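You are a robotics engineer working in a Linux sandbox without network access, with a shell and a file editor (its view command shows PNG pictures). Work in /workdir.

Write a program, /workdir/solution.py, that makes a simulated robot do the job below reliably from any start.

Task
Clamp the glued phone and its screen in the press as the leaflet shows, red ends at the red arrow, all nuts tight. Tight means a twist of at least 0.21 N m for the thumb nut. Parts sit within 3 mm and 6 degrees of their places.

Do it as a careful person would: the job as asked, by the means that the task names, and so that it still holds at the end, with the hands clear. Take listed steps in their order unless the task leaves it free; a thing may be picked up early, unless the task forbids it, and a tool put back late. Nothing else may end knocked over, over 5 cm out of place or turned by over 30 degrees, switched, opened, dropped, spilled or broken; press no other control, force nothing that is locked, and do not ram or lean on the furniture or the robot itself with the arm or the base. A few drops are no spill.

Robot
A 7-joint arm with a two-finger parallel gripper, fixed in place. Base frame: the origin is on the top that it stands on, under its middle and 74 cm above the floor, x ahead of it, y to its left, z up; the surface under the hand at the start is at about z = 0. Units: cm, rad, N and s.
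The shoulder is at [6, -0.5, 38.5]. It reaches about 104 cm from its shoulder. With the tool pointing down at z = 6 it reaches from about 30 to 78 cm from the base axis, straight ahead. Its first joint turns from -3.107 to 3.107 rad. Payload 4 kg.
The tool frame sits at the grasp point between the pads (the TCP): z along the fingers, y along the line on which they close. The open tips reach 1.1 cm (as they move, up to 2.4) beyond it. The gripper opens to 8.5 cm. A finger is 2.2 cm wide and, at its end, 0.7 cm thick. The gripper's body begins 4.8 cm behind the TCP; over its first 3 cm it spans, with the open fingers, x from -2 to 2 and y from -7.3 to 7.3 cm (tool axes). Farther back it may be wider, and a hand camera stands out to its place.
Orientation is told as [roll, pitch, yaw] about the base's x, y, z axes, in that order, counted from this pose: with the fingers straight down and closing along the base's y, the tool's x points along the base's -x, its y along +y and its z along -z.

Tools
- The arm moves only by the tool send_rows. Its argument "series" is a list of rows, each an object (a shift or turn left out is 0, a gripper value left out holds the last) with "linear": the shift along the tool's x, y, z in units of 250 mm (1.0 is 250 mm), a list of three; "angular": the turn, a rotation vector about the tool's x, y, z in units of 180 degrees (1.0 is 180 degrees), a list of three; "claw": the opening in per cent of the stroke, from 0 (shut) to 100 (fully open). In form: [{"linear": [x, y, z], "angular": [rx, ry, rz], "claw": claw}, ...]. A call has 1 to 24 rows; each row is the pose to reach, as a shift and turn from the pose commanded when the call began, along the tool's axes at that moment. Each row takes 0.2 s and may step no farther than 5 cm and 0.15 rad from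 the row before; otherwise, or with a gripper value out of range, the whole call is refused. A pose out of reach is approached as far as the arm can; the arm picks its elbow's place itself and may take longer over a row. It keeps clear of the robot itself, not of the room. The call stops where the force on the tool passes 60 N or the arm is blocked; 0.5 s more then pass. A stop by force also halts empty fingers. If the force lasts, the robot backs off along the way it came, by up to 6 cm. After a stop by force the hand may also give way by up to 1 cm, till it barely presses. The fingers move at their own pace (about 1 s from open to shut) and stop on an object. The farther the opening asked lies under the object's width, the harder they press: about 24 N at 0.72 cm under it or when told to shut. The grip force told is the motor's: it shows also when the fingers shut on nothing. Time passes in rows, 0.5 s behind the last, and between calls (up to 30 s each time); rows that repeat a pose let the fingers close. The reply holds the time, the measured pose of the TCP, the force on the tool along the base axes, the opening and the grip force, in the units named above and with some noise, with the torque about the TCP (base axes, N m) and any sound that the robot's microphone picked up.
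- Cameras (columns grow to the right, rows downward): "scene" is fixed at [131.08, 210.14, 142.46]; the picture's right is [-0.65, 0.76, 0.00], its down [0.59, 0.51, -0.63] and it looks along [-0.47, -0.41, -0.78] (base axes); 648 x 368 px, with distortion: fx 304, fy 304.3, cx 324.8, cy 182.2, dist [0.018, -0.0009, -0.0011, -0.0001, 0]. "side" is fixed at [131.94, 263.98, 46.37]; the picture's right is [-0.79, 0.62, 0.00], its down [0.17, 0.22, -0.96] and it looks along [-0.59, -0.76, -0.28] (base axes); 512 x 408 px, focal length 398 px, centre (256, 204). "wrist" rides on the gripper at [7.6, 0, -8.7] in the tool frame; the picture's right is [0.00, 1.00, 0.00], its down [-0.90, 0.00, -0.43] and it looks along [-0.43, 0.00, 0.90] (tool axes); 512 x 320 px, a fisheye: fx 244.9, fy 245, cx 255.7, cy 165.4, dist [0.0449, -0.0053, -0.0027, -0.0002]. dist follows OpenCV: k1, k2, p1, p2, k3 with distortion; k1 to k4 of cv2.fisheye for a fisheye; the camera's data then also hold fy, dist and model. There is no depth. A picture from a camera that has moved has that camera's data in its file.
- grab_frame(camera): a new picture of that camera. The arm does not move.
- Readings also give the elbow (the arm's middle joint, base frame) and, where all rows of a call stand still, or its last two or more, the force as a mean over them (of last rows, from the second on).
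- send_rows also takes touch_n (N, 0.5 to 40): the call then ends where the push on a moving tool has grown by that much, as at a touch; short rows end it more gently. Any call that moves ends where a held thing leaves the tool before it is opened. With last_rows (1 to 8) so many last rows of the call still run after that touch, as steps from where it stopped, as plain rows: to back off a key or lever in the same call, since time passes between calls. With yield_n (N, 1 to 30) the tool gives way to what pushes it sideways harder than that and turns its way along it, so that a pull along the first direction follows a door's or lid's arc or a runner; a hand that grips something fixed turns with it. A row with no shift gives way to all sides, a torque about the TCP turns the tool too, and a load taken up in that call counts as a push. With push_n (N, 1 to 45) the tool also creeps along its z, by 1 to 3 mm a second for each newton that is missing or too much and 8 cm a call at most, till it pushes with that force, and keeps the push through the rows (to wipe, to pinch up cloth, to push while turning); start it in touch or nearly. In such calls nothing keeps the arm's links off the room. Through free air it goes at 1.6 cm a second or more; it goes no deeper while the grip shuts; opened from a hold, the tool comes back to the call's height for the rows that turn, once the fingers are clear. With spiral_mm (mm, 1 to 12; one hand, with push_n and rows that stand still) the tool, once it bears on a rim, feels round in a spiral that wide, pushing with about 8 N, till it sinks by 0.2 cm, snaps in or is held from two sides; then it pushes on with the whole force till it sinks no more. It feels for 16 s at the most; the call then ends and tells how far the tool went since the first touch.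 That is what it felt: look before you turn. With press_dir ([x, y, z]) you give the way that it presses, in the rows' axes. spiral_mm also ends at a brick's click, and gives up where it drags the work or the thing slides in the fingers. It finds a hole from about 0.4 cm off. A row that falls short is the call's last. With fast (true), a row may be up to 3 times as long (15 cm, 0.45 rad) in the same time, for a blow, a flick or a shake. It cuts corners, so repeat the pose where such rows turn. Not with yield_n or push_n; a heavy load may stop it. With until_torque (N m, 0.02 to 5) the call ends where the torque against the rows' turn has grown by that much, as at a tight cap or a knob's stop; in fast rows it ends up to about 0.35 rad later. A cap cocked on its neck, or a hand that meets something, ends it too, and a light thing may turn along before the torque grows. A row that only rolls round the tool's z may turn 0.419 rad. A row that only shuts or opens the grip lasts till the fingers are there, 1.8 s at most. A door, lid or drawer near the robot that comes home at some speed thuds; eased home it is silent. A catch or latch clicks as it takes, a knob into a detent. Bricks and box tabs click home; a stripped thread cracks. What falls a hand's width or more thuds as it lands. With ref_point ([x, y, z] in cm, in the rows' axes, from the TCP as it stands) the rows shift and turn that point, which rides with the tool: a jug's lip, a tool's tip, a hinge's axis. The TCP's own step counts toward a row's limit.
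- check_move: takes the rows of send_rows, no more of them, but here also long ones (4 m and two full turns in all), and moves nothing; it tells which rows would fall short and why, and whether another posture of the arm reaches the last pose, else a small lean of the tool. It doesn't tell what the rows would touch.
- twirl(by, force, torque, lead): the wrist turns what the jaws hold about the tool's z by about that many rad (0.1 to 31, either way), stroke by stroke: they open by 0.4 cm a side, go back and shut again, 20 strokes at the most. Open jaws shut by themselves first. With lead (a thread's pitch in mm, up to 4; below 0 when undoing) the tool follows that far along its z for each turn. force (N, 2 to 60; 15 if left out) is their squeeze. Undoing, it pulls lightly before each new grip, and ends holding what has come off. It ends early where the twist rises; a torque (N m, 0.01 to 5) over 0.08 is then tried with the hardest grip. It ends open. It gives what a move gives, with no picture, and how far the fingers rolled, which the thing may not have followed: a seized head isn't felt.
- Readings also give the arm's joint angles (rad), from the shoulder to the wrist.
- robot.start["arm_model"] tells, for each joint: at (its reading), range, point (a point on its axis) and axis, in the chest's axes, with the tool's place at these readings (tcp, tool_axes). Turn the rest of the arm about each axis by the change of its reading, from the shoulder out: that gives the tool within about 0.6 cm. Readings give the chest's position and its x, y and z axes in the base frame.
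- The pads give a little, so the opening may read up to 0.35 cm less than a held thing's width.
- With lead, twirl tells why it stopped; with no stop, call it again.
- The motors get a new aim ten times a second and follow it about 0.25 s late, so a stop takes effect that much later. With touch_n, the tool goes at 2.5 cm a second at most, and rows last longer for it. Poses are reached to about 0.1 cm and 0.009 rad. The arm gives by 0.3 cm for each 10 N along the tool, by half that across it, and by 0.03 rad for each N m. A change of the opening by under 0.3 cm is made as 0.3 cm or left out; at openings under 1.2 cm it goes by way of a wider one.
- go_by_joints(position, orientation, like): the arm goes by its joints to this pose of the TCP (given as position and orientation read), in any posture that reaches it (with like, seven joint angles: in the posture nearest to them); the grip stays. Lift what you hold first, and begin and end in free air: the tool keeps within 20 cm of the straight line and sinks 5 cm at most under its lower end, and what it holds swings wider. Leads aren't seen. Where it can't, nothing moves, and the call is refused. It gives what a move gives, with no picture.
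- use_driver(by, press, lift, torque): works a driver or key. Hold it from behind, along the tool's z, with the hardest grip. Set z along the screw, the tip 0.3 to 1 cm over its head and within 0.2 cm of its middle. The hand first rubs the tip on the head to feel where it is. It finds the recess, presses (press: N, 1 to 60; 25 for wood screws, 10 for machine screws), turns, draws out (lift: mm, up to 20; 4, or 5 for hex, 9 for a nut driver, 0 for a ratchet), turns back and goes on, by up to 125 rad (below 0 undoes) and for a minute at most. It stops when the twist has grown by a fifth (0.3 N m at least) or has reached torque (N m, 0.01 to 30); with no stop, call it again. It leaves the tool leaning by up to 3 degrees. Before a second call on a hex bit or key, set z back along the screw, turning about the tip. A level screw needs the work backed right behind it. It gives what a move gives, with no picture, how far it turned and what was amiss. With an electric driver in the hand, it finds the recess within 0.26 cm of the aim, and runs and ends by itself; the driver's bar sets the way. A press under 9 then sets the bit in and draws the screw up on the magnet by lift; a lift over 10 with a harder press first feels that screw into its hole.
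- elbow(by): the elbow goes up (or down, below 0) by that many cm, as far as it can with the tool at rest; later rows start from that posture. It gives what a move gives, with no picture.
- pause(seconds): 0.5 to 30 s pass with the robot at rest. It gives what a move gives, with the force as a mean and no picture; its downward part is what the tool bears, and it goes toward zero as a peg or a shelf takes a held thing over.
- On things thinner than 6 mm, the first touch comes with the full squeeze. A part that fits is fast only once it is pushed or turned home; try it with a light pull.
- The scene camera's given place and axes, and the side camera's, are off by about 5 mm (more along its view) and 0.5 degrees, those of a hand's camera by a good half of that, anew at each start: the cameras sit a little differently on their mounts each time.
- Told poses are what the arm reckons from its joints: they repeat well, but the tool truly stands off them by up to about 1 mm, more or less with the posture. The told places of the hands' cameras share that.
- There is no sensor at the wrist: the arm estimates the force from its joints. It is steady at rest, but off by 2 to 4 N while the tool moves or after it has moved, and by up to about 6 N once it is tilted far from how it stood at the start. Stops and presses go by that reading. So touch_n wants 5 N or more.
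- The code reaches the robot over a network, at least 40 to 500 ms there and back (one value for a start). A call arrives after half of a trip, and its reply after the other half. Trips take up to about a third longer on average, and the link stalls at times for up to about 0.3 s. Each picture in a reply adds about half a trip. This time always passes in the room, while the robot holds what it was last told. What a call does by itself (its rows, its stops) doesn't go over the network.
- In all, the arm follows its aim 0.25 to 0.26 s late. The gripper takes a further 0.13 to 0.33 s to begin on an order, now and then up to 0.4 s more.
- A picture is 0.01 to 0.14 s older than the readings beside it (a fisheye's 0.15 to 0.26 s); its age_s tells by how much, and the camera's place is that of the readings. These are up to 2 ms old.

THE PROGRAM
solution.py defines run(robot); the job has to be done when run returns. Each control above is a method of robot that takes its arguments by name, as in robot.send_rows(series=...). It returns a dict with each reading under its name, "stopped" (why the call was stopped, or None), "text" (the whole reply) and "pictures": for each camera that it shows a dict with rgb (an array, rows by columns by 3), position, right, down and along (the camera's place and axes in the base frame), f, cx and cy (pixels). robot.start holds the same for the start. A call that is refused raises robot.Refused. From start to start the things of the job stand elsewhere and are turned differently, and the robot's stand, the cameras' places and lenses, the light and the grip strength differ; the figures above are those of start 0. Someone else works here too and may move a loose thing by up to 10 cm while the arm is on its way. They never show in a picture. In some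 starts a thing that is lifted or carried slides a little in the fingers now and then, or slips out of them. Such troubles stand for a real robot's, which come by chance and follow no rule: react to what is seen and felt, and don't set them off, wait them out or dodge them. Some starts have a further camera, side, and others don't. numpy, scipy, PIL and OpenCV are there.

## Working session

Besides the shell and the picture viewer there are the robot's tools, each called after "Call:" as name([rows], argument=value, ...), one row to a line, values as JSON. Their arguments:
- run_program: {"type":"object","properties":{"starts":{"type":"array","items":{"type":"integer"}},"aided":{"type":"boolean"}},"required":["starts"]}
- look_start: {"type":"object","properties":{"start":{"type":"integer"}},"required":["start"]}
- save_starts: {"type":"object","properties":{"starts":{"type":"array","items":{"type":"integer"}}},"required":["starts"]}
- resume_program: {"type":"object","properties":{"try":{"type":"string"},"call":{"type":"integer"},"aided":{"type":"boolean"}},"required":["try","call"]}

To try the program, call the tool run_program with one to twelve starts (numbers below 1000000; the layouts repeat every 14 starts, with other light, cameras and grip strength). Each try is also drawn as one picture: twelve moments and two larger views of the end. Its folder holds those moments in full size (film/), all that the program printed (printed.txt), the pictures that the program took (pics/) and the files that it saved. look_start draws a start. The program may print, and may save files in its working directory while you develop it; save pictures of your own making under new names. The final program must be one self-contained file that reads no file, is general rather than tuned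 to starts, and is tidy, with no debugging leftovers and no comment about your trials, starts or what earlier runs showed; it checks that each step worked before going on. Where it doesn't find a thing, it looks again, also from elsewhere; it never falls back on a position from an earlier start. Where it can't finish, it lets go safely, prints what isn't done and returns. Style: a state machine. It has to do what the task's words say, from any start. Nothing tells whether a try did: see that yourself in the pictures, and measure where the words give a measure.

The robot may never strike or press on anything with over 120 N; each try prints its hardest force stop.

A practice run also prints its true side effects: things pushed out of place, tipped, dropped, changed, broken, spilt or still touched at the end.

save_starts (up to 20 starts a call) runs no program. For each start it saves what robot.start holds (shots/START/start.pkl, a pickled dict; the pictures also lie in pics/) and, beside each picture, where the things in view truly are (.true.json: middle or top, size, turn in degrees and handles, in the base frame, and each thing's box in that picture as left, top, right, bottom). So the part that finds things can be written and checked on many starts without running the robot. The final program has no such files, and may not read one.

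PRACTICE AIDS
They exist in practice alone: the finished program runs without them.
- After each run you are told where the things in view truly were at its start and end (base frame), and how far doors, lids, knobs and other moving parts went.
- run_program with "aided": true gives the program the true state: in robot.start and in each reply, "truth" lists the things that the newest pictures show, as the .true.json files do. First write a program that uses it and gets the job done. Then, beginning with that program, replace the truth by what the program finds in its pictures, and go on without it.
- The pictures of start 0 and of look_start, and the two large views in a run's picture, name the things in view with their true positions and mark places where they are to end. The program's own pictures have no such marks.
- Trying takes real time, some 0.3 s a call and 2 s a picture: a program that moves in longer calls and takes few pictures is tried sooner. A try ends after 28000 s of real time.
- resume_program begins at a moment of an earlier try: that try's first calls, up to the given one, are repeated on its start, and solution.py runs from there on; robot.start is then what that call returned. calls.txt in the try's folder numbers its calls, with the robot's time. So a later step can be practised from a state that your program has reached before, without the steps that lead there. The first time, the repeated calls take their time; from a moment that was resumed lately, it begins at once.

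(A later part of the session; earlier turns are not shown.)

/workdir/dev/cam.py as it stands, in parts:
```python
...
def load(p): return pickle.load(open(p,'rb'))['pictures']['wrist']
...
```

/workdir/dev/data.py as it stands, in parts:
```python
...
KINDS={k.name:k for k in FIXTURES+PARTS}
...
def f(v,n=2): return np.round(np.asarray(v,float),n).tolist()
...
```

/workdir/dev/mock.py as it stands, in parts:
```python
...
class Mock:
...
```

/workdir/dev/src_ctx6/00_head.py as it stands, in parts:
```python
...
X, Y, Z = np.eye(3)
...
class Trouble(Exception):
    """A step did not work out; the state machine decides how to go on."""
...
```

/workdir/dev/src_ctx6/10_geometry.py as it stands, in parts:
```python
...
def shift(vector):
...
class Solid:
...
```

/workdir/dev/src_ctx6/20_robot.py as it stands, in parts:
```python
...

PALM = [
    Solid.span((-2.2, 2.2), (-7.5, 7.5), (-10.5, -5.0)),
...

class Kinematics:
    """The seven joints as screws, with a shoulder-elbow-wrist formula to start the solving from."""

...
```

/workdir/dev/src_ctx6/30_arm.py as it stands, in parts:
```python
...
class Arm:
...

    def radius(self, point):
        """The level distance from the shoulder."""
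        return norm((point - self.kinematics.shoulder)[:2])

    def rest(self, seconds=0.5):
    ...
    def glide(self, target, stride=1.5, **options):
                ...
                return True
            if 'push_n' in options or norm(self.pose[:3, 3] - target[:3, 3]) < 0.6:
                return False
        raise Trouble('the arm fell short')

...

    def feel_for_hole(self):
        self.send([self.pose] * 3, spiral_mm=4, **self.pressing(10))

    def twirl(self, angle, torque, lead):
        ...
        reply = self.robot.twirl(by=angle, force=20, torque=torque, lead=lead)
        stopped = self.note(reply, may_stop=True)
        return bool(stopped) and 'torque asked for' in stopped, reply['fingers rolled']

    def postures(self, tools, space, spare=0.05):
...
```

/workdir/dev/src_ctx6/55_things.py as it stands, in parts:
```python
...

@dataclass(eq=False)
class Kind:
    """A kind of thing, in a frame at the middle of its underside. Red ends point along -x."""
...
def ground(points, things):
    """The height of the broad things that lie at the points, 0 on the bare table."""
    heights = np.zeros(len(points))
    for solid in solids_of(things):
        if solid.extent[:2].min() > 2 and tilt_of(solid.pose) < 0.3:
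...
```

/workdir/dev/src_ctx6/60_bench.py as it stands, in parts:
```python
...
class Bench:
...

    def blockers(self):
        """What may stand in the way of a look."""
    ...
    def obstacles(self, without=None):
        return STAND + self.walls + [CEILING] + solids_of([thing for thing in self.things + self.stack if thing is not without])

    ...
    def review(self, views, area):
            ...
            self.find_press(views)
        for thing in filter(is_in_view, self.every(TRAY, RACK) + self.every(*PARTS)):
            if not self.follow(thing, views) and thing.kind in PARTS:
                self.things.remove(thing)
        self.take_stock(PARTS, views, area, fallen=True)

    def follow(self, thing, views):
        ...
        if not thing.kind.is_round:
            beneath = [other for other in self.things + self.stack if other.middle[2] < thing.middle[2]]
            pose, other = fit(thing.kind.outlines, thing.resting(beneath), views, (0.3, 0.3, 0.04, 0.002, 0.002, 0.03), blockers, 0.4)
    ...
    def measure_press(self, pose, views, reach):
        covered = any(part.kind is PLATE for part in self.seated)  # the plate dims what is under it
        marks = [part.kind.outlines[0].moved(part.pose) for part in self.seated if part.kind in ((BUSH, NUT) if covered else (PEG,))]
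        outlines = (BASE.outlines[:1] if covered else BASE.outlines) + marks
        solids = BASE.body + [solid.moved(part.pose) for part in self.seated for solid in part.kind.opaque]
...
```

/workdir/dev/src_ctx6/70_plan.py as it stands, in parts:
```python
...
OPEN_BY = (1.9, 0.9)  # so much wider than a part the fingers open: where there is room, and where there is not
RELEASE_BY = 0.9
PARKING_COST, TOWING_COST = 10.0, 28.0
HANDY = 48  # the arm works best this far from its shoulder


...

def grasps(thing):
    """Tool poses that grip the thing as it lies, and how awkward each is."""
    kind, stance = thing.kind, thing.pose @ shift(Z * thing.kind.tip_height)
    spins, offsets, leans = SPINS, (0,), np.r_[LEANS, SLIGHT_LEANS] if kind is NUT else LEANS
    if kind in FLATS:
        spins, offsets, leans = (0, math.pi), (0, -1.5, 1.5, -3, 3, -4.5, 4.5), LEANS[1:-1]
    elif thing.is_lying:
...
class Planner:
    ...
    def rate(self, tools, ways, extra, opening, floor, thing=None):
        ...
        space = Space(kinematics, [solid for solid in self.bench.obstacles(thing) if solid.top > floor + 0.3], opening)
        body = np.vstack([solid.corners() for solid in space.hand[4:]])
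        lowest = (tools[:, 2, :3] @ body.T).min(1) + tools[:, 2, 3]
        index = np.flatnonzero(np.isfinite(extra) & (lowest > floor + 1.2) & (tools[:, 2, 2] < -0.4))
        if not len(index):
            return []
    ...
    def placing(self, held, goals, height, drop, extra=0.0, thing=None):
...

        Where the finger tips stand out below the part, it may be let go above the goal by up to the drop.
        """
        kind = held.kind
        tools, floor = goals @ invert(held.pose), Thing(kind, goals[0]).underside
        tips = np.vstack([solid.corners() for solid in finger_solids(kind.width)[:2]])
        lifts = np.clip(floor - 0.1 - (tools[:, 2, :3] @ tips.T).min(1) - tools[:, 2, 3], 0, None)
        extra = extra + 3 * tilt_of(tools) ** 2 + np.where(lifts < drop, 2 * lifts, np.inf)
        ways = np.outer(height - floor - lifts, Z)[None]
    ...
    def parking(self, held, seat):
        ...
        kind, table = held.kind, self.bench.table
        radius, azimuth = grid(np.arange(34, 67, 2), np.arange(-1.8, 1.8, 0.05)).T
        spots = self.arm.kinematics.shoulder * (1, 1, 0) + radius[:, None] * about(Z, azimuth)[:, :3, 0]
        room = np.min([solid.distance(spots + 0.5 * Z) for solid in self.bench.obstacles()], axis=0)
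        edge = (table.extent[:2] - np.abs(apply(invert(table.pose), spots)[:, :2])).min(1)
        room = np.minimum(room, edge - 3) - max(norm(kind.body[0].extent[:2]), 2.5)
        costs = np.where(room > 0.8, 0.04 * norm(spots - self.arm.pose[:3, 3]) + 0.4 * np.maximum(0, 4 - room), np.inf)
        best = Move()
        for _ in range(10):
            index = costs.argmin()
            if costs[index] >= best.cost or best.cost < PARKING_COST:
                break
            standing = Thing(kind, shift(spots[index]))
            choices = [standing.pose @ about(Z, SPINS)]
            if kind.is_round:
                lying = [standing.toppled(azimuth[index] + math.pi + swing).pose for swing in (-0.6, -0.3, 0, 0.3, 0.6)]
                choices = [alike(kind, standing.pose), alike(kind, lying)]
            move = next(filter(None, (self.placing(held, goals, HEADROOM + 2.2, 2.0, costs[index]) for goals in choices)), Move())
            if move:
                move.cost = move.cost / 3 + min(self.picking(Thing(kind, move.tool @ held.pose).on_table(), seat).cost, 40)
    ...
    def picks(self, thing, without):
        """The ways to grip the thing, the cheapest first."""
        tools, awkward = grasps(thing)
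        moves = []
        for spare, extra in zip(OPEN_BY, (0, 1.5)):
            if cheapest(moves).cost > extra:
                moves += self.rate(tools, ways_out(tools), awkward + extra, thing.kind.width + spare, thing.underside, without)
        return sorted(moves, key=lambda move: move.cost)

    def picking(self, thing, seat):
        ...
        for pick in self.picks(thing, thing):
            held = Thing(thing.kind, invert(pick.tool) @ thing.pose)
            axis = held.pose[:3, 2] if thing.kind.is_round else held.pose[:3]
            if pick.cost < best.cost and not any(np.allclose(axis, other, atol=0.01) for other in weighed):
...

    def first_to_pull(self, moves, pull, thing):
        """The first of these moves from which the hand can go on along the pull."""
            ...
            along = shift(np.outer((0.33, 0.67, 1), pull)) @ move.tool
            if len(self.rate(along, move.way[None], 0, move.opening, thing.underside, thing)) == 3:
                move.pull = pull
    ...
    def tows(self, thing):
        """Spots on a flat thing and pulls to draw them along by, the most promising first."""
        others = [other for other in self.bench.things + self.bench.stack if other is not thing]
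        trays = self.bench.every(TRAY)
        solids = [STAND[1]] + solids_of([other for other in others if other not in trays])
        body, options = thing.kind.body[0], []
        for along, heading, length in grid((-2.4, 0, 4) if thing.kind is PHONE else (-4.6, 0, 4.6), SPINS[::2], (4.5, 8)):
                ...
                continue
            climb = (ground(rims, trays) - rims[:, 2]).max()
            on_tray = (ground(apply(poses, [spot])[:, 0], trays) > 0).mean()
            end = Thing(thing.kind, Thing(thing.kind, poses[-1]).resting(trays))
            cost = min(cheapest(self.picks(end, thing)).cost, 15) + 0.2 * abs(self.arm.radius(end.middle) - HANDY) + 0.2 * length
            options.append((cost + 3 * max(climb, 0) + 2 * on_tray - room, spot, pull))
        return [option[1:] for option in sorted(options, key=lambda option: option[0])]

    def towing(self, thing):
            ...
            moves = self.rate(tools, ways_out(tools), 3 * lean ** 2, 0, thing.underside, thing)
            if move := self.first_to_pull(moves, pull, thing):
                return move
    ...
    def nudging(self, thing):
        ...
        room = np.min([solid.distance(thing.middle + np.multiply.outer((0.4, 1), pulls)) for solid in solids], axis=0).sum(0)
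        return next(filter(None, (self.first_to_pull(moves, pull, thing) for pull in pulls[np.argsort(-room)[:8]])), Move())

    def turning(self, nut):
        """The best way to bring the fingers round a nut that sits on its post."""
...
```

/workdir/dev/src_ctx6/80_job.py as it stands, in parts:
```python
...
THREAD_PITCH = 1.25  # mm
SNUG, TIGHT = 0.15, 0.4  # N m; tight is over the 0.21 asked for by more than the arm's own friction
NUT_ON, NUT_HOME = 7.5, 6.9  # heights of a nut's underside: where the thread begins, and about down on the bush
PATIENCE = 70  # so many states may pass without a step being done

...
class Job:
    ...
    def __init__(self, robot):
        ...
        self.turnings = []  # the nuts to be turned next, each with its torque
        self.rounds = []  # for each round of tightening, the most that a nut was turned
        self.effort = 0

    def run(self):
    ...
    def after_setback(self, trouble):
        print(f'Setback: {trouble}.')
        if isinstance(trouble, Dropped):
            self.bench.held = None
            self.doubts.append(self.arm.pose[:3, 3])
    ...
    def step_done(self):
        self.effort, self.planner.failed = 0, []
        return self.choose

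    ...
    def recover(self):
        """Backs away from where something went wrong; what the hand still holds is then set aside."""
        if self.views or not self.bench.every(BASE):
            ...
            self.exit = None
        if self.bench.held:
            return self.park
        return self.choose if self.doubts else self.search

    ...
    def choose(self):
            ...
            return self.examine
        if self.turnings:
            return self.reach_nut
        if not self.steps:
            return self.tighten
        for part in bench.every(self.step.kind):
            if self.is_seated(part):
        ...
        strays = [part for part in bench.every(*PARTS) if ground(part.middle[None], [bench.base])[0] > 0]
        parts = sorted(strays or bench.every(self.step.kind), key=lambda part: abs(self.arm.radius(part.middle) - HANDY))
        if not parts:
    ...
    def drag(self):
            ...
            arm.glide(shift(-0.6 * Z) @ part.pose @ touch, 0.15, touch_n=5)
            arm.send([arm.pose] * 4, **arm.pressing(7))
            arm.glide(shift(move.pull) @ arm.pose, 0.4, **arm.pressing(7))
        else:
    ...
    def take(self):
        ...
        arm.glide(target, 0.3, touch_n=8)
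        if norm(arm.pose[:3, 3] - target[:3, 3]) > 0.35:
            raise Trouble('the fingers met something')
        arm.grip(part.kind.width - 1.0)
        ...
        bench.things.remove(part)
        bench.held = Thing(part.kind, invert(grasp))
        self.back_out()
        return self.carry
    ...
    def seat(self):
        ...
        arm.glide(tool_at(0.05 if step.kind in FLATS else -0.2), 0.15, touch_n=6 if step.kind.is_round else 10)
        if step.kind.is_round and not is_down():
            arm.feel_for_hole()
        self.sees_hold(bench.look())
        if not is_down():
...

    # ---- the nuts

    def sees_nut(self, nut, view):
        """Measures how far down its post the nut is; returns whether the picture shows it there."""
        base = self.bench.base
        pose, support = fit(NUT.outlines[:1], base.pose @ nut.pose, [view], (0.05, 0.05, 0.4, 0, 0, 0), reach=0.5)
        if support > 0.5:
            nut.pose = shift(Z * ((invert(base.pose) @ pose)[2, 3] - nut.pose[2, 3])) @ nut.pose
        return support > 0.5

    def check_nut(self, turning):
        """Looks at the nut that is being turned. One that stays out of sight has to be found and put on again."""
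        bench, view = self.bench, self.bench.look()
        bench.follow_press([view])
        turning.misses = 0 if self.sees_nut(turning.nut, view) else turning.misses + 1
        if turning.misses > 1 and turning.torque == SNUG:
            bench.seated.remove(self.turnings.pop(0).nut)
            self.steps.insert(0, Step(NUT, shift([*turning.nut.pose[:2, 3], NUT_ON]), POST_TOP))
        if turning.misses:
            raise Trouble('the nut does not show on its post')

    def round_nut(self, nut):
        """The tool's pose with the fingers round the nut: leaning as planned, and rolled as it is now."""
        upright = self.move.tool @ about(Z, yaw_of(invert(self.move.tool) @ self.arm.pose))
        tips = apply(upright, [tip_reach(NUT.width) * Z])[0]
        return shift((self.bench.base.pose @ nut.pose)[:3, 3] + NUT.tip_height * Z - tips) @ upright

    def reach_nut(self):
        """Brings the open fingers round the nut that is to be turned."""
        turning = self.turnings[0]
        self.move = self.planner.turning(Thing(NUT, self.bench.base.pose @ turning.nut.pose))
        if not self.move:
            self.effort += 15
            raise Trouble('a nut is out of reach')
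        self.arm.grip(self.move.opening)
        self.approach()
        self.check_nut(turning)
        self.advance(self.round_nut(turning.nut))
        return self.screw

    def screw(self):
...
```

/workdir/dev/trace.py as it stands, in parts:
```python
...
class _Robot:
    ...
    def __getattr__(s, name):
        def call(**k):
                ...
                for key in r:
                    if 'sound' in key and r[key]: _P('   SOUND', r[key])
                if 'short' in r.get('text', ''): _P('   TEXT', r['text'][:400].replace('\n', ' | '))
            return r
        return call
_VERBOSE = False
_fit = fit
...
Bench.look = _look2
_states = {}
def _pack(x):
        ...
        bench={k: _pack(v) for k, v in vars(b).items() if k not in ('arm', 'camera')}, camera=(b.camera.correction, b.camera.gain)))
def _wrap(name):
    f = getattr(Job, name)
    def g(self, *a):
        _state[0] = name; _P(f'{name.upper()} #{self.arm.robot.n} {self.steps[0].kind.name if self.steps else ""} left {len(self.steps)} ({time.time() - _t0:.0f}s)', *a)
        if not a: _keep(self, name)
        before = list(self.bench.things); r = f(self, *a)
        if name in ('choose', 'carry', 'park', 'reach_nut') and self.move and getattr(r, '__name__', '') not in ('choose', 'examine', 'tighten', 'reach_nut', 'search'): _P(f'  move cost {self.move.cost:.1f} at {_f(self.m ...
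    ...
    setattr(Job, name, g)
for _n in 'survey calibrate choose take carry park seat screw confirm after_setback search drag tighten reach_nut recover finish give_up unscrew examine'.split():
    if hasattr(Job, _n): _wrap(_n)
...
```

```bash
cd /workdir; python3 - <<'E'
import re
def sub(path, old, new, count=1):
    s=open(path).read(); assert s.count(old)>=1, (path, old[:60]); assert count!=1 or s.count(old)==1, ('many', old[:60]); open(path,'w').write(s.replace(old,new))
A='dev/src/30_arm.py'; P='dev/src/70_plan.py'; B='dev/src/60_bench.py'; T='dev/src/55_things.py'; J='dev/src/80_job.py'
# ---- arm
sub(A,'''    def radius(self, point):
        """The level distance from the shoulder."""
        return norm((point - self.kinematics.shoulder)[:2])
''','''    def radius(self, points):
        """The level distance from the shoulder."""
        return norm((points - self.kinematics.shoulder)[..., :2])

    def is_at(self, target, within=0.6):
        return norm(self.pose[:3, 3] - target[:3, 3]) < within
''')
sub(A,'''            if 'push_n' in options or norm(self.pose[:3, 3] - target[:3, 3]) < 0.6:
                return False
        raise''','''            if 'push_n' in options or self.is_at(target):
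                return False
            self.rest(1.0)
            if self.is_at(target):
                return False
        raise''')
sub(A,'''    def feel_for_hole(self):''','''    def press(self, force):
        self.send([self.pose] * 4, **self.pressing(force))

    def feel_for_hole(self):''')
sub(A,'''        stopped = self.note(reply, may_stop=True)
        return bool(stopped) and 'torque asked for' in stopped, reply['fingers rolled']
''','''        firm = 'torque asked for' in (reply.get('stopped') or '')
        self.note(reply, may_stop=firm or angle < 0)
        return firm, reply['fingers rolled']
''')
# ---- bench
sub(B,'''        for thing in filter(is_in_view, self.every(TRAY, RACK) + self.every(*PARTS)):
            if not self.follow(thing, views) and thing.kind in PARTS:
                self.things.remove(thing)
''','''        for thing in filter(is_in_view, self.every(TRAY, RACK)):
            if not self.follow(thing, views):
                found = locate(thing.kind, views, self.table, self.blockers(), [])
                thing.pose = next((other.pose for other in found if apart(other.pose, thing.pose) < 12), thing.pose)
        for thing in filter(is_in_view, self.every(*PARTS)):
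            if not self.follow(thing, views):
                self.things.remove(thing)
''')
sub(B,'''    def blockers(self):''','''    def others(self, thing):
        return [other for other in self.things + self.stack if other is not thing]

    def blockers(self):''')
sub(B,'''solids_of([thing for thing in self.things + self.stack if thing is not without])''','''solids_of(self.others(without))''')
sub(B,'''[other for other in self.things + self.stack if other.middle[2] < thing.middle[2]]''','''[other for other in self.others(thing) if other.middle[2] < thing.middle[2]]''')
# ---- planner
sub(P,'''RELEASE_BY = 0.9
''','''RELEASE_BY = 0.9
SKEW = 0.44  # by so much the wide open fingers may stand askew to a pad
UPRIGHT_REACH = (24.6, 71.5)  # between these distances from the shoulder the upright hand has room to turn a nut
''')
sub(P,'''def grasps(thing):
    """Tool poses that grip the thing as it lies, and how awkward each is."""
    kind, stance = thing.kind, thing.pose @ shift(Z * thing.kind.tip_height)
    spins, offsets, leans = SPINS, (0,), np.r_[LEANS, SLIGHT_LEANS] if kind is NUT else LEANS
    if kind in FLATS:
''','''def grasps(thing, askew):
    """Tool poses that grip the thing as it lies, and how awkward each is."""
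    kind, stance = thing.kind, thing.pose @ shift(Z * thing.kind.tip_height)
    spins, offsets, leans = SPINS, (0,), np.r_[LEANS, SLIGHT_LEANS] if kind is NUT else LEANS
    if askew:
        spins, offsets = np.add.outer((0, math.pi), (-SKEW, SKEW)).ravel(), (0, -1.5, 1.5, -3, 3)
    elif kind in FLATS:
''')
sub(P,'''@dataclass
class Move:''','''def gripped(thing, tool):
    """The thing in the tool's frame once the fingers have shut on it; they turn a flat one square to them."""
    grasp = invert(thing.pose) @ tool
    if thing.kind in FLATS:
        tips = apply(grasp, [tip_reach(thing.kind.width) * Z])[0]
        grasp = shift(tips) @ about(Z, math.atan(grasp[0, 1] / grasp[1, 1])) @ shift(-tips) @ grasp
    return Thing(thing.kind, invert(grasp))


@dataclass
class Move:''')
sub(P,'''        radius, azimuth = grid(np.arange(34, 67, 2), np.arange(-1.8, 1.8, 0.05)).T
        spots = self.arm.kinematics.shoulder * (1, 1, 0) + radius[:, None] * about(Z, azimuth)[:, :3, 0]
        room = np.min([solid.distance(spots + 0.5 * Z) for solid in self.bench.obstacles()], axis=0)
        edge = (table.extent[:2] - np.abs(apply(invert(table.pose), spots)[:, :2])).min(1)
        room = np.minimum(room, edge - 3) - max(norm(kind.body[0].extent[:2]), 2.5)
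        costs = np.where(room > 0.8, 0.04 * norm(spots - self.arm.pose[:3, 3]) + 0.4 * np.maximum(0, 4 - room), np.inf)
        best = Move()
        for _ in range(10):
            index = costs.argmin()
            if costs[index] >= best.cost or best.cost < PARKING_COST:
                break
            standing = Thing(kind, shift(spots[index]))
            choices = [standing.pose @ about(Z, SPINS)]
            if kind.is_round:
                lying = [standing.toppled(azimuth[index] + math.pi + swing).pose for swing in (-0.6, -0.3, 0, 0.3, 0.6)]
                choices = [alike(kind, standing.pose), alike(kind, lying)]
            move = next(filter(None, (self.placing(held, goals, HEADROOM + 2.2, 2.0, costs[index]) for goals in choices)), Move())
''','''        radius, azimuth = grid(np.arange(34, 73, 2), np.arange(-1.8, 1.8, 0.05)).T
        spots = self.arm.kinematics.shoulder * (1, 1, 0) + radius[:, None] * about(Z, azimuth)[:, :3, 0]
        stances, (length, width, _) = shift(spots)[:, None] @ about(Z, SPINS), kind.body[0].extent
        thirds = apply(stances, np.outer((-2 / 3, 0, 2 / 3), length * X) + 0.5 * Z)
        room = np.min([solid.distance(thirds).min(-1) for solid in self.bench.obstacles()], axis=0)
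        edge = (table.extent[:2] - np.abs(apply(invert(table.pose), thirds)[..., :2])).min((2, 3))
        room = np.minimum(room, edge - 3) - max(math.hypot(length / 3, width), 2.5)
        costs = 0.04 * norm(spots - self.arm.pose[:3, 3])[:, None] + np.where(room > 0.8, 0.4 * np.maximum(0, 4 - room), np.inf)
        best = Move()
        for _ in range(12):
            index = costs.min(1).argmin()
            if costs[index].min() >= best.cost or best.cost < PARKING_COST:
                break
            choices, extra = [stances[index]], costs[index]
            if kind.is_round:
                standing = Thing(kind, shift(spots[index]))
                lying = [standing.toppled(azimuth[index] + math.pi + swing).pose for swing in (-0.6, -0.3, 0, 0.3, 0.6)]
                choices, extra = [alike(kind, standing.pose), alike(kind, lying)], extra.min()
            move = next(filter(None, (self.placing(held, goals, HEADROOM + 2.2, 2.0, extra) for goals in choices)), Move())
''')
sub(P,'''        tools, awkward = grasps(thing)
        moves = []
        for spare, extra in zip(OPEN_BY, (0, 1.5)):
            if cheapest(moves).cost > extra:
                moves += self.rate(tools, ways_out(tools), awkward + extra, thing.kind.width + spare, thing.underside, without)
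        return''','''        kind, moves = thing.kind, []
        manners = [(False, kind.width + OPEN_BY[0], 0), (False, kind.width + OPEN_BY[1], 1.5)] + [(True, STROKE, 6)] * (kind is PAD)
        for askew, opening, extra in manners:
            if cheapest(moves).cost > extra:
                tools, awkward = grasps(thing, askew)
                tips = apply(tools, np.r_[finger_tips(opening), finger_tips(kind.width)])
                sunk = (ground(tips, self.bench.every(BASE, TRAY, RACK)) - tips[..., 2]).max(1)
                extra = extra + awkward + 100 * np.maximum(0, sunk - 0.2)
                moves += self.rate(tools, ways_out(tools), extra, opening, thing.underside, without)
        return''')
sub(P,'''            held = Thing(thing.kind, invert(pick.tool) @ thing.pose)
''','''            held = gripped(thing, pick.tool)
''')
sub(P,'''        tips = np.vstack([solid.corners() for solid in finger_solids(kind.width)[:2]])
        lifts = np.clip(floor - 0.1 - (tools[:, 2, :3] @ tips.T).min(1) - tools[:, 2, 3], 0, None)
''','''        lifts = np.clip(floor - 0.1 - apply(tools, finger_tips(kind.width))[..., 2].min(1), 0, None)
''')
sub(P,'''        others = [other for other in self.bench.things + self.bench.stack if other is not thing]
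        trays = self.bench.every(TRAY)
        solids = [STAND[1]] + solids_of([other for other in others if other not in trays])
''','''        trays = self.bench.every(TRAY)
        solids = [STAND[1]] + solids_of([other for other in self.bench.others(thing) if other not in trays])
''')
sub(P,'''            climb = (ground(rims, trays) - rims[:, 2]).max()
            on_tray = (ground(apply(poses, [spot])[:, 0], trays) > 0).mean()
            end = Thing(thing.kind, Thing(thing.kind, poses[-1]).resting(trays))
            cost = min(cheapest(self.picks(end, thing)).cost, 15) + 0.2 * abs(self.arm.radius(end.middle) - HANDY) + 0.2 * length
            options.append((cost + 3 * max(climb, 0) + 2 * on_tray - room, spot, pull))
''','''            backing = ground(apply(poses, [spot])[:, 0], trays)
            risk = 3 * max((ground(rims, trays) - rims[:, 2]).max(), 0) + 15 * np.ptp(backing)  # of a step, up or down
            risk += 1.5 * length * (thing.kind is PAD and backing.any())  # silicone that is pressed on the tray takes it along
            end = Thing(thing.kind, Thing(thing.kind, poses[-1]).resting(trays))
            cost = min(cheapest(self.picks(end, thing)).cost, 20) + 0.2 * abs(self.arm.radius(end.middle) - HANDY) + 0.2 * length
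            options.append((cost + risk - room, spot, pull))
''')
sub(P,'''    def turning(self, nut):''','''    def sliding(self, plate, leeway):
        """The best way to slide the press, by its plate's knob, to where the upright hand reaches all the posts, if it does not."""
        base = self.bench.base
        heading, length = grid(SPINS, np.linspace(0, leeway, 7)).T
        pulls = length[:, None] * about(Z, heading)[:, :3, 0]
        radii = self.arm.radius(apply(shift(pulls) @ base.pose, np.c_[POSTS, np.zeros(4)]))
        margin = np.minimum(radii - UPRIGHT_REACH[0], UPRIGHT_REACH[1] - radii).min(1)
        if margin[0] > -0.2:
            return Move()
        board, solids = base.solids[0], [STAND[1]] + solids_of([thing for thing in self.bench.things if thing is not base])
        rims = np.vstack([solid.skin() for solid in solids]) * (1, 1, 0) + 0.5 * Z
        room = np.min([board.distance(rims - pulls[:, None]).min(1)]
                      + [solid.distance(board.skin() + pulls[:, None]).min(1) for solid in solids], axis=0)
        costs = np.where((margin > 0) & (room > 0.3), 0.2 * length - 2 * margin.clip(max=1) - room.clip(max=2.5), np.inf)
        moves = self.picks(plate, plate) if np.isfinite(costs.min()) else []
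        return self.first_to_pull(moves, pulls[costs.argmin()], plate)

    def turning(self, nut):''')
sub('dev/src/20_robot.py','''PALM = [''','''def finger_tips(opening):
    return np.vstack([solid.corners() for solid in finger_solids(opening)[:2]])


PALM = [''')
sub(T,'''    heights = np.zeros(len(points))
    for solid in solids_of(things):''','''    heights = np.zeros(points.shape[:-1])
    for solid in solids_of(things):''')
E
grep -n "ground(" dev/src/*.py | cut -c1-170; cat dev/x_nuts.py; cat dev/build.py; sed -n 1,60p dev/data.py
```

```text
dev/src/55_things.py:179:        slope_x, slope_y, height = linprog(Z, -spots, -ground(apply(stance, spots), beneath), bounds=(None, None)).x
dev/src/55_things.py:219:def ground(points, things):
dev/src/55_things.py:234:    places[:, 2] = ground(places, beneath)
dev/src/55_things.py:267:            return kind.is_round and ground(rough.middle[None], others)[0] > 0
dev/src/70_plan.py:171:                sunk = (ground(tips, self.bench.every(BASE, TRAY, RACK)) - tips[..., 2]).max(1)
dev/src/70_plan.py:212:            backing = ground(apply(poses, [spot])[:, 0], trays)
dev/src/70_plan.py:213:            risk = 3 * max((ground(rims, trays) - rims[:, 2]).max(), 0) + 15 * np.ptp(backing)  # of a step, up or down
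dev/src/80_job.py:200:        strays = [part for part in bench.every(*PARTS) if ground(part.middle[None], [bench.base])[0] > 0]
NUT_HOME = 7.0
def _prepare(j):
    j.steps = j.steps[-4:]
    cal = j.calibrate
    def calibrate():
        cal()
        j.steps = sorted(j.steps, key=lambda s: j.arm.radius((j.bench.base.pose @ s.seat)[:3, 3]))[:1]
        return j.choose
    j.calibrate = calibrate
    j.tighten = j.finish
PATIENCE = 16
import sys,glob,os
d=os.path.dirname(os.path.abspath(__file__))
src=''.join(open(f).read() for f in sorted(glob.glob(d+'/src/*.py'))).rstrip()+'\n'
open(d+'/core.py','w').write(src)
if len(sys.argv)>1:
    extra='' if sys.argv[1]=='final' else '\n\n'+'\n\n'.join(open(f).read() for f in sys.argv[1:])
    open(d+'/../solution.py','w').write(src+extra)
import sys,os,pickle,glob,numpy as np,cv2
sys.path.insert(0,'/workdir/dev')
from core import *
def load_survey(path):
    log=pickle.load(open(path,'rb')); cam=Camera(log[0]['picture'],log[0]['tool'])
    views=[View(cam,e['picture'],e['tool'],e['opening']) for e in log]; cam.balance(views[:4])
    truth=[]
    for e in log:
        tr=e.get('truth') or []
        for t in tr:
            if not any(o['name']==t['name'] and np.hypot(*(np.array(o['centre'][:2])-t['centre'][:2]))<1.0 for o in truth): truth.append(t)
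    return cam,views,truth
def sheet(ims,nc,path='/workdir/tmp/a.png'):
    ims=[np.clip(i,0,255).astype(np.uint8) for i in ims]; ims=[np.dstack([i]*3) if i.ndim==2 else i for i in ims]
    h=max(i.shape[0] for i in ims); w=max(i.shape[1] for i in ims)
    ims=[np.pad(i,((0,h-i.shape[0]),(0,w-i.shape[1]),(0,0))) for i in ims]
    while len(ims)%nc: ims.append(np.zeros_like(ims[0]))
    cv2.imwrite(path,np.vstack([np.hstack(ims[k:k+nc]) for k in range(0,len(ims),nc)])[...,::-1])
def load_close(folder,names,opening=8.5):
    views=[];cam=None;truth=[]
    for n in names:
        d=pickle.load(open(f'/workdir/runs/{folder}/{n}.pkl','rb')); p=d['pictures']['wrist']; op=opening
        if os.path.exists(f'/workdir/runs/{folder}/{n}_r.pkl'): op=pickle.load(open(f'/workdir/runs/{folder}/{n}_r.pkl','rb'))['opening']
        if cam is None:
            st=pickle.load(open(f'/workdir/shots/{folder.split("start")[1]}/start.pkl','rb')); T=shift(st['position'])@turn(Rotation.from_euler('xyz',st['orientation']).as_rotvec())@UPRIGHT_TOOL
            cam=Camera(st['pictures']['wrist'],T)
        v=View(cam,p,told_place(p)@invert(cam.mount),op); v.truth=d.get('truth'); views.append(v)
    cam.balance(views)
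    return cam,views
def draw(view,items,zoom=1,centre=None,half=None):
    im=np.clip(view.colours*160,0,255).astype(np.uint8); o=np.zeros(2)
    if centre is not None:
        p=view.pixels(np.array(centre,float)); h=int(245/norm(centre-view.eye[:3,3])*half); o=np.round(p)-h
        im=cv2.warpAffine(im,np.float32([[1,0,-o[0]],[0,1,-o[1]]]),(2*h,2*h)); zoom=zoom/(2*h)
    im=cv2.resize(im,None,fx=zoom,fy=zoom,interpolation=cv2.INTER_CUBIC)
    for outlines,pose in items:
        for ol in outlines:
            for q in view.pixels(ol.moved(pose).trace(view.eye[:3,3])[0]): cv2.circle(im,tuple(((q-o+.5)*zoom*4-2).astype(int).tolist()),3,(255,0,255),-1,cv2.LINE_AA,2)
    return im
def true_pose(t):
    return level(*t['centre'][:2],t['centre'][2]-t['size'][2]/2,math.radians(t['yaw']))
def rectify(view,pose,hx,hy,z,res):
    ax,ay=np.arange(-hx,hx,res)+res/2,np.arange(-hy,hy,res)+res/2
    return np.ascontiguousarray(sample(view.colours,view.pixels(apply(pose,grid(ax,ay,[z])))).reshape(len(ax),-1,3).transpose(1,0,2)[::-1]*160)
KINDS={k.name:k for k in FIXTURES+PARTS}
def load_run(name):
    d=pickle.load(open(sorted(glob.glob(f'/workdir/runs/{name}*/views.pkl'),key=len)[0],'rb')); L=d['views']; cam=Camera(L[0]['picture'],L[0]['tool']); cam.correction=L[-1]['correction']; cam.gain=L[-1]['gain']; views=[]
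    for e in L:
        v=View(cam,e['picture'],e['tool'],e['opening']); v.e=e; v.things=[Thing(KINDS[k],p) for k,p in e['things']]; v.seated=[Thing(KINDS[k],p) for k,p in e['seated']]
        v.held=e['held'] and Thing(KINDS[e['held'][0]],e['held'][1]); v.part=e['part'] and Thing(KINDS[e['part'][0]],e['part'][1]); v.state=e['state']; v.truth=e['truth']; views.append(v)
    return cam,views
def show(v,size=384,half=None):
    if v.held: t=Thing(v.held.kind,v.tool@v.held.pose)
    elif v.state=='take' or not v.seated and v.part: t=v.part
    else: t=[t for t in v.things if t.kind is BASE][0]
    items=[(t.kind.outlines,t.pose)]+[(BASE.outlines,b.pose) for b in v.things if b.kind is BASE and b is not t]
    return draw(v,items,size,t.middle,half or norm(t.kind.body[0].extent)+2)
NAMES = {'base': 'press base', 'peg': 'stop peg', 'pad': 'silicone pad', 'phone': 'glued phone', 'screen': 'new screen', 'plate': 'clear press plate', 'bush': 'spring bush', 'nut': 'thumb nut'}
HT = dict(base=8.2, peg=3.8, pad=1, phone=.7, screen=.25, plate=3.8, bush=1.4, nut=1.5)
def f(v,n=2): return np.round(np.asarray(v,float),n).tolist()
```

```bash
cd /workdir; python3 - <<'E'
def sub(path, old, new, count=1):
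    s=open(path).read(); assert s.count(old)>=1, (path, old[:60]); assert count!=1 or s.count(old)==1, ('many', old[:60]); open(path,'w').write(s.replace(old,new))
J='dev/src/80_job.py'; T='dev/src/55_things.py'; B='dev/src/60_bench.py'
sub(T,'ground(rough.middle[None], others)[0] > 0','ground(rough.middle, others) > 0')
sub(J,'ground(part.middle[None], [bench.base])[0] > 0','ground(part.middle, [bench.base]) > 0')
sub(J,'SNUG, TIGHT = 0.15, 0.4','SNUG, TIGHT = 0.2, 0.4')
sub(J,'''        self.rounds = []  # for each round of tightening, the most that a nut was turned
        self.effort = 0
''','''        self.passes = 2  # so many more times the nuts are to be tightened crosswise
        self.leeway = 4.4  # so far the press may still be slid
        self.effort = self.setbacks = 0  # since the last step was done
''')
sub(J,'''        print(f'Setback: {trouble}.')
''','''        print(f'Setback: {trouble}.')
        self.setbacks += 1
''')
sub(J,'''        self.effort, self.planner.failed = 0, []
''','''        self.effort, self.setbacks, self.planner.failed = 0, 0, []
''')
sub(J,'''        """Backs away from where something went wrong; what the hand still holds is then set aside."""''',
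'''        """Backs away from where something went wrong. What the hand still holds is tried again or, in turn, set aside."""''')
sub(J,'''        if self.bench.held:
            return self.park
        return self.choose if''','''        if self.bench.held:
            return self.carry if self.setbacks % 2 else self.park
        return self.choose if''')
sub(J,'''        if self.turnings:
            return self.reach_nut
        if not self.steps:
            return self.tighten
''','''        if self.turnings:
            return self.reach_nut
        if not self.steps:
            return self.tighten if self.passes else self.finish
''')
sub(J,'''        parts = sorted(strays or bench.every(self.step.kind), key''','''        if self.step.kind is NUT and not strays:
            self.move = planner.sliding(self.leeway)
            if self.move:
                return self.slide_press
        parts = sorted(strays or bench.every(self.step.kind), key''')
sub(J,'''            arm.send([arm.pose] * 4, **arm.pressing(7))
''','''            arm.press(7)
''')
sub(J,'''        if norm(arm.pose[:3, 3] - target[:3, 3]) > 0.35:
''','''        if not arm.is_at(target, 0.35):
''')
sub(J,'''        bench.held = Thing(part.kind, invert(grasp))
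''','''        bench.held = gripped(part, target)
''')
sub(J,'''        if step.kind.is_round and not is_down():
            arm.feel_for_hole()
''','''        if step.kind.is_round:
            arm.press(6)
            if not is_down():
                arm.feel_for_hole()
''')
s=open(J).read()
a=s.index("    # ---- the nuts"); 
s=s[:a]+'''    # ---- the nuts

    def slide_press(self):
        """Slides the press a little, by the plate's knob, because the hand has no room to turn a nut where it stands."""
        arm, bench, move = self.arm, self.bench, self.move
        grasp = invert(bench.base.pose) @ move.tool
        arm.grip(move.opening)
        self.approach()
        if not bench.follow_press([bench.look()]):
            raise Trouble('the base is not where it was')
        self.advance(bench.base.pose @ grasp)
        arm.grip(PLATE.width - 1.0)
        start = arm.pose
        try:
            arm.glide(shift(move.pull) @ start, 0.3, touch_n=25)
        finally:
            went = (arm.pose - start)[:3, 3] * (1, 1, 0)
            bench.base.pose, self.exit, self.leeway = shift(went) @ bench.base.pose, self.exit + went, self.leeway - norm(went)
        arm.grip(move.opening)
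        self.back_out()
        self.doubts.append(bench.base.middle)
        return self.choose

    def sees_nut(self, nut, view):
        """Measures how far down its post the nut is; returns whether the picture shows it there."""
        base, place = self.bench.base, nut.pose[:3, 3] * (1, 1, 0)
        fits = [fit(NUT.outlines[:1], base.pose @ shift(place + height * Z), [view], (0.05, 0.05, 0.4, 0, 0, 0), reach=0.5)
                for height in (nut.pose[2, 3], NUT_ON, NUT_HOME - 0.2)]
        pose, support = max(fits, key=lambda pair: pair[1])
        if support > 0.5:
            nut.pose = shift(place + (invert(base.pose) @ pose)[2, 3] * Z)
        return support > 0.5

    def check_nut(self, turning):
        """Looks at the nut that is being turned. A fresh one that stays out of sight has to be found and put on again."""
        bench, view = self.bench, self.bench.look()
        bench.follow_press([view])
        turning.misses = 0 if self.sees_nut(turning.nut, view) else turning.misses + 1
        if turning.misses > 2 and turning.torque == SNUG:
            bench.seated.remove(self.turnings.pop(0).nut)
            self.steps.insert(0, Step(NUT, shift([*turning.nut.pose[:2, 3], NUT_ON]), POST_TOP))
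        if turning.misses:
            raise Trouble('the nut does not show on its post')

    def round_nut(self, nut):
        """The tool's pose with the fingers round the nut: leaning as planned, and rolled as it is now."""
        upright = self.move.tool @ about(Z, yaw_of(invert(self.move.tool) @ self.arm.pose))
        tips = apply(upright, [tip_reach(NUT.width) * Z])[0]
        return shift((self.bench.base.pose @ nut.pose)[:3, 3] + NUT.tip_height * Z - tips) @ upright

    def reach_nut(self):
        """Brings the open fingers round the nut that is to be turned."""
        turning = self.turnings[0]
        self.move = self.planner.turning(Thing(NUT, self.bench.base.pose @ turning.nut.pose))
        if not self.move:
            self.effort += 15
            raise Trouble('a nut is out of reach')
        self.arm.grip(self.move.opening)
        self.approach()
        self.check_nut(turning)
        self.advance(self.round_nut(turning.nut))
        return self.screw

    def screw(self):
        """Turns the nut by two turns at the most, until it is down on its bush and takes the torque."""
        turning = self.turnings[0]
        nut, height = turning.nut, turning.nut.pose[2, 3]
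        firm, rolled = self.arm.twirl(4 * math.pi, turning.torque, THREAD_PITCH)
        self.check_nut(turning)
        turning.stalls = turning.stalls + 1 if nut.pose[2, 3] > height - 0.1 else 0
        if firm and nut.pose[2, 3] < NUT_HOME and (turning.torque == SNUG or rolled < NUT_PLAY or turning.stalls > 2):
            self.turnings.pop(0)
            self.back_out()
            return self.step_done()
        self.arm.glide(self.round_nut(nut), 0.3)
        return self.unscrew if turning.stalls > 2 else self.screw

    def unscrew(self):
        """Turns a nut that does not go on back by a turn and presses it on anew, so that it may find its thread."""
        arm, turning = self.arm, self.turnings[0]
        turning.stalls = 0
        self.effort += 5
        arm.twirl(-2 * math.pi, TIGHT, -THREAD_PITCH)
        arm.grip(NUT.width - 1.0)
        arm.press(6)
        arm.grip(self.move.opening)
        self.check_nut(turning)
        arm.glide(self.round_nut(turning.nut), 0.3)
        return self.screw

    def tighten(self):
        """Has all the nuts tightened, crosswise."""
        self.passes -= 1
        self.turnings = [Turning(nut, TIGHT) for nut in self.bench.in_press(NUT)]
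        return self.choose

    # ---- the end

    def finish(self):
        """Draws the hand well back and checks, from as many sides as it takes, that all the nuts are down."""
        bench, self.move = self.bench, Move()
        unseen = bench.in_press(NUT)
        for bearing in self.arm.random.uniform(0, math.pi) + np.array([0, 2, 1, 3]) * math.pi / 2:
            view = bench.look_at(bench.base.middle, 30, bearing)
            if bench.follow_press([view]):
                unseen = [nut for nut in unseen if not (self.sees_nut(nut, view) and nut.pose[2, 3] < NUT_HOME + 0.2)]
            if not unseen:
                print('Done: the press is assembled and all four nuts are tight.')
                return None
        self.effort += 20
        raise Trouble('not all the nuts show down on their posts')

    def give_up(self):
        """Lets go safely, draws the hand back and says what is left to do."""
        arm, bench = self.arm, self.bench
        with contextlib.suppress(Trouble, arm.robot.Refused):
            self.recover()
            if bench.held:
                self.park()
        with contextlib.suppress(Trouble, arm.robot.Refused):
            if bench.held:
                self.exit = arm.pose[:3, 3]
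                arm.glide(shift(-arm.pose[2, 3] * Z) @ arm.pose, 0.3, touch_n=6)
                self.let_go()
        left = [f'putting in a {step.kind.name}' for step in self.steps]
        left += ['tightening the nuts'] * bool(self.passes or self.turnings)
        print('Not done:', ', '.join(left + ['the final check']) + '.')


def run(robot):
    Job(robot).run()
'''
open(J,'w').write(s)
sub(J,'''PATIENCE = 70''','''NUT_PLAY = 1.2  # the fingers roll less than this on a nut that is tight already
PATIENCE = 70''')
sub(B,'''    def others(self, thing):''','''    def in_press(self, kind):
        return [part for part in self.seated if part.kind is kind]

    def others(self, thing):''')
sub(B,'''        covered = any(part.kind is PLATE for part in self.seated)  # the plate dims what is under it
        marks = [part.kind.outlines[0].moved(part.pose) for part in self.seated if part.kind in ((BUSH, NUT) if covered else (PEG,))]
''','''        covered = self.in_press(PLATE)  # the plate dims what is under it
        marks = self.in_press(BUSH) + self.in_press(NUT) if covered else self.in_press(PEG)
        marks = [part.kind.outlines[0].moved(part.pose) for part in marks]
''')
P='dev/src/70_plan.py'
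sub(P,'def sliding(self, plate, leeway):','def sliding(self, leeway):')
sub(P,'''        moves = self.picks(plate, plate) if np.isfinite(costs.min()) else []
        return self.first_to_pull(moves, pulls[costs.argmin()], plate)
''','''        if not np.isfinite(costs.min()):
            return Move()
        plate = Thing(PLATE, base.pose @ self.bench.in_press(PLATE)[0].pose)
        tools, awkward = grasps(plate, askew=False)
        moves = self.rate(tools, LOOK_BACK * Z[None], awkward, PLATE.width + OPEN_BY[0], plate.underside + 3)
        return self.first_to_pull(moves, pulls[costs.argmin()], plate)
''')
E
grep -n "floor" dev/src/70_plan.py | cut -c1-160
```

```text
80:    def rate(self, tools, ways, extra, opening, floor, thing=None):
83:        The finger tips may go down to the floor, and so are not kept off what lies lower. The thing
90:        space = Space(kinematics, [solid for solid in self.bench.obstacles(thing) if solid.top > floor + 0.3], opening)
93:        index = np.flatnonzero(np.isfinite(extra) & (lowest > floor + 1.2) & (tools[:, 2, 2] < -0.4))
119:        tools, floor = goals @ invert(held.pose), Thing(kind, goals[0]).underside
120:        lifts = np.clip(floor - 0.1 - apply(tools, finger_tips(kind.width))[..., 2].min(1), 0, None)
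122:        ways = np.outer(height - floor - lifts, Z)[None]
123:        return cheapest(self.rate(shift(np.outer(lifts, Z)) @ tools, ways, extra, kind.width + RELEASE_BY, floor, thing))
232:        floor = thing.underside
235:        tools = level(*thing.middle[:2], floor + 0.2, 0) @ about(Z, spin) @ shift(np.outer(aside, X)) @ leaning(thing.kind.width, lean)
236:        moves = self.rate(tools, ways_out(tools), 3 * lean ** 2 + np.abs(aside), opening, floor, thing)
238:        solids = [solid for solid in self.bench.obstacles(thing) if solid.top > floor + 0.3]
```

```bash
cd /workdir; cat > tmp/sub.py <<'E'
A='dev/src/30_arm.py'; P='dev/src/70_plan.py'; B='dev/src/60_bench.py'; T='dev/src/55_things.py'; J='dev/src/80_job.py'; R='dev/src/20_robot.py'; TR='dev/trace.py'
def sub(path, old, new, count=1):
    s=open(path).read(); assert s.count(old)>=1, (path, old[:60]); assert count!=1 or s.count(old)==1, ('many', old[:60]); open(path,'w').write(s.replace(old,new))
E
python3 - <<'E'
exec(open('tmp/sub.py').read())
sub(P,'''    def first_to_pull(self, moves, pull, thing):''','''    def first_to_pull(self, moves, pull, floor, thing=None):''')
sub(P,'''move.opening, thing.underside, thing)) == 3''','''move.opening, floor, thing)) == 3''')
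sub(P,'''            if move := self.first_to_pull(moves, pull, thing):''','''            if move := self.first_to_pull(moves, pull, thing.underside, thing):''')
sub(P,'''(self.first_to_pull(moves, pull, thing) for pull''','''(self.first_to_pull(moves, pull, floor, thing) for pull''')
sub(P,'''        plate = Thing(PLATE, base.pose @ self.bench.in_press(PLATE)[0].pose)
        tools, awkward = grasps(plate, askew=False)
        moves = self.rate(tools, LOOK_BACK * Z[None], awkward, PLATE.width + OPEN_BY[0], plate.underside + 3)
        return self.first_to_pull(moves, pulls[costs.argmin()], plate)
''','''        tools, awkward = grasps(Thing(PLATE, base.pose @ self.bench.in_press(PLATE)[0].pose), askew=False)
        moves = self.rate(tools, LOOK_BACK * Z[None], awkward, PLATE.width + OPEN_BY[0], POST_TOP)
        return self.first_to_pull(moves, pulls[costs.argmin()], POST_TOP)
''')
s=open(TR).read()
a=s.index('_states = {}'); b=s.index('def _wrap(name)')
s=s[:a]+s[b:]
s=s.replace("        if not a: _keep(self, name)\n","")
s=s.replace("search drag tighten","search drag slide_press tighten")
a=s.index('def run(robot):')
s=s[:a]+'''def run(robot):
    r = _Robot(robot); j = _job[0] = Job(r)
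    if '_prepare' in globals(): _prepare(j)
    try: j.run()
    except Exception: _P(traceback.format_exc()); print(traceback.format_exc()[-600:])
    finally: pickle.dump(dict(views=_views), open('views.pkl', 'wb'))
'''
s=s.replace("""                    if 'sound' in key and r[key]: _P('   SOUND', r[key])
""","""                    if key not in _keys: _keys.add(key); _P('   KEY', key, str(r[key])[:80])
                    if ('sound' in key or 'hear' in key or 'micro' in key) and r[key]: _P('   SOUND', r[key])
""").replace("_VERBOSE = False","_VERBOSE = False; _keys = {'truth', 'text', 'pictures'}")
open(TR,'w').write(s)
E
python3 dev/build.py dev/trace.py
cat > tmp/sl.py <<'E'
from data import *
from mock import Mock
import time,sys
K=KINDS
for n in range(14):
    arm=Arm(Mock(n)); b=Bench(arm); b.table,b.walls,th=pickle.load(open(f'/workdir/tmp/bench{n}.pkl','rb')); b.things=[Thing(K[k],p) for k,p in th if K[k] in FIXTURES+(NUT,)]; pl=Planner(arm,b)
    b.seated=[Thing(s.kind,s.seat) for s in leaflet_steps()[:-4]]
    r=arm.radius(apply(b.base.pose,np.c_[POSTS,np.zeros(4)])); m=pl.sliding(4.4)
    print(n,f(r,1),(f(m.pull,1),f(arm.radius(apply(b.base.pose,np.c_[POSTS,np.zeros(4)])+m.pull),1),round(m.cost,1)) if m else None)
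E
./py tmp/sl.py; (./py tmp/t14.py "[0,1,2,3,4,5,6]" > tmp/o0 2>&1 & ./py tmp/t14.py "[7,8,9,10,11,12,13]" > tmp/o1 2>&1; wait; cat tmp/o0 tmp/o1)
```

```text
0 [53.7, 37.3, 46.6, 45.9] None
1 [55.3, 40.7, 57.4, 37.6] None
2 [56.8, 44.9, 60.3, 40.2] None
3 [31.6, 51.0, 38.5, 46.0] None
4 [39.0, 24.8, 41.1, 21.2] ([2.2, 3.8, 0.0], [43.3, 28.3, 45.0, 25.4], np.float64(0.2))
5 [23.1, 42.5, 30.3, 37.7] ([2.9, 0.0, 0.0], [25.9, 45.4, 33.0, 40.6], np.float64(0.1))
6 [37.2, 28.4, 41.5, 21.7] ([3.1, -3.1, 0.0], [39.9, 32.5, 44.8, 25.4], np.float64(0.1))
7 [35.9, 33.0, 42.1, 24.6] None
8 [28.4, 47.2, 36.1, 41.6] None
9 [37.7, 55.0, 45.9, 48.3] None
10 [27.0, 46.2, 34.2, 41.2] None
11 [53.5, 40.3, 56.3, 36.2] None
12 [34.0, 54.1, 39.6, 50.2] None
13 [61.3, 55.1, 52.3, 63.7] None
L 0  24s
L 1 pad r86 l43 c13 park 40s
L 2 screen at [90.8, 41.8, 0.9] yaw 53 tilt 7 tow [-4.0, -0.2, 1.0] by [-3.9, -2.2, 0.0] l36 (14s); screen r90 l36 c3; bush r11 l36 c3 54s
L 3  44s
L 4 phone r24 l24 c13 park; screen at [-4.9, 23.5, 1.3] yaw -0 tilt 0 tow [4.6, -0.5, 0.7] by [-4.5, 0.0, 0.0] l24 (75s); screen r28 l24 c13 park; nut r50 l2 c1; nut r43 l8 c3 107s
L 5 peg r10 l36 c4; nut r47 l4 c1 40s
L 6 phone r20 l36 c7; screen r24 l36 c15 park; nut r52 l6 c2 44s
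L 7 peg r79 l36 c4; nut r62 l2 c1 28s
L 8 phone at [5.9, 24.9, 1.6] yaw -7 tilt 0 tow [0.0, -1.0, 0.9] by [3.9, 2.2, 0.0] l12 (73s); phone r27 l16 c13 park 114s
L 9 pad at [81.8, 40.1, 1.4] yaw 102 tilt 8 tow [-4.7, -0.5, 1.5] by [-6.9, -4.0, 0.0] l24 (18s); pad r81 l28 c1 46s
L 10 phone r16 l24 c11 park 33s
L 11 screen r89 l36 c3; pad r94 l56 c26 NOPARK 28s
L 12 peg r91 l36 c4 39s
L 13 peg r94 l48 c6; screen r32 l12 c4; plate r92 l48 c5 29s
```

```bash
cd /workdir; python3 - <<'E'
exec(open('tmp/sub.py').read())
sub(R,'''def finger_tips(opening):
    return np.vstack([solid.corners() for solid in finger_solids(opening)[:2]])


PALM = [''','''PALM = [''')
sub(R,'''class Kinematics:''','''def finger_tips(opening):
    return np.vstack([solid.corners() for solid in finger_solids(opening)[:2]])


def headroom(tools, opening):
    """How high the hand is at its lowest, the finger tips apart."""
    corners = np.vstack([solid.corners() for solid in finger_solids(opening)[4:] + PALM])
    return (tools[:, 2, :3] @ corners.T).min(1) + tools[:, 2, 3]


class Kinematics:''')
sub(R,'def headroom(','def hand_height(')
sub(P,'''        body = np.vstack([solid.corners() for solid in space.hand[4:]])
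        lowest = (tools[:, 2, :3] @ body.T).min(1) + tools[:, 2, 3]
        index = np.flatnonzero(np.isfinite(extra) & (lowest > floor + 1.2) & (tools[:, 2, 2] < -0.4))
''','''        index = np.flatnonzero(np.isfinite(extra) & (hand_height(tools, opening) > floor + 1.2) & (tools[:, 2, 2] < -0.4))
''')
sub(P,'''        Where the finger tips stand out below the part, it may be let go above the goal by up to the drop.
        """
        kind = held.kind
''','''        Where the hand would else get too low, the part may be let go above the goal by up to the drop.
        """
        kind, opening = held.kind, held.kind.width + RELEASE_BY
''')
sub(P,'''        lifts = np.clip(floor - 0.1 - apply(tools, finger_tips(kind.width))[..., 2].min(1), 0, None)
''','''        lowest = np.minimum(apply(tools, finger_tips(kind.width))[..., 2].min(1) + 0.1, hand_height(tools, opening) - 1.3)
        lifts = np.maximum(floor - lowest, 0)
''')
sub(P,'''ways, extra, kind.width + RELEASE_BY, floor, thing))''','''ways, extra, opening, floor, thing))''')
sub(P,'UPRIGHT_REACH = (24.6, 71.5)','UPRIGHT_REACH = (25.0, 71.0)')
sub(P,'''            options.append((cost + risk - room, spot, pull))''','''            options.append((cost + risk + 30 * max(tilt_of(end.pose) - tilt_of(thing.pose), 0) - room, spot, pull))''')
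E
python3 dev/build.py dev/trace.py; ./py tmp/sl.py | grep -v None;  (./py tmp/t14.py "[8,2]" f > tmp/o0 2>&1 & ./py tmp/t14.py "[11,9,4]" f > tmp/o1 2>&1; wait; cat tmp/o0 tmp/o1)
```

```text
4 [39.0, 24.8, 41.1, 21.2] ([2.2, 3.8, 0.0], [43.3, 28.3, 45.0, 25.4], np.float64(0.2))
5 [23.1, 42.5, 30.3, 37.7] ([2.8, 0.8, 0.0], [26.0, 45.4, 33.2, 40.4], np.float64(0.1))
6 [37.2, 28.4, 41.5, 21.7] ([3.1, -3.1, 0.0], [39.9, 32.5, 44.8, 25.4], np.float64(0.1))
7 [35.9, 33.0, 42.1, 24.6] ([1.4, 0.4, 0.0], [37.2, 34.4, 43.5, 26.0], np.float64(0.1))
L 8 phone at [5.9, 24.9, 1.6] yaw -7 tilt 0 tow [-2.4, -1.0, 0.9] by [4.5, 0.0, 0.0] l12 (76s); phone r26 l12 c13 park 84s
L 2 screen at [90.8, 41.8, 0.9] yaw 53 tilt 7 tow [-4.0, -0.2, 1.0] by [-3.9, -2.2, 0.0] l36 (14s); screen r90 l36 c3 16s
L 11 screen r89 l36 c3; pad r94 l56 c26 park 3s
L 9 pad at [81.8, 40.1, 1.4] yaw 102 tilt 8 tow [-4.7, -0.5, 1.5] by [-6.9, -4.0, 0.0] l24 (21s); pad r81 l28 c1 24s
L 4 phone r24 l24 c13 park; screen at [-4.9, 23.5, 1.3] yaw -0 tilt 0 tow [4.6, -0.5, 0.7] by [-4.5, 0.0, 0.0] l24 (77s); screen r28 l24 c13 park 85s
```

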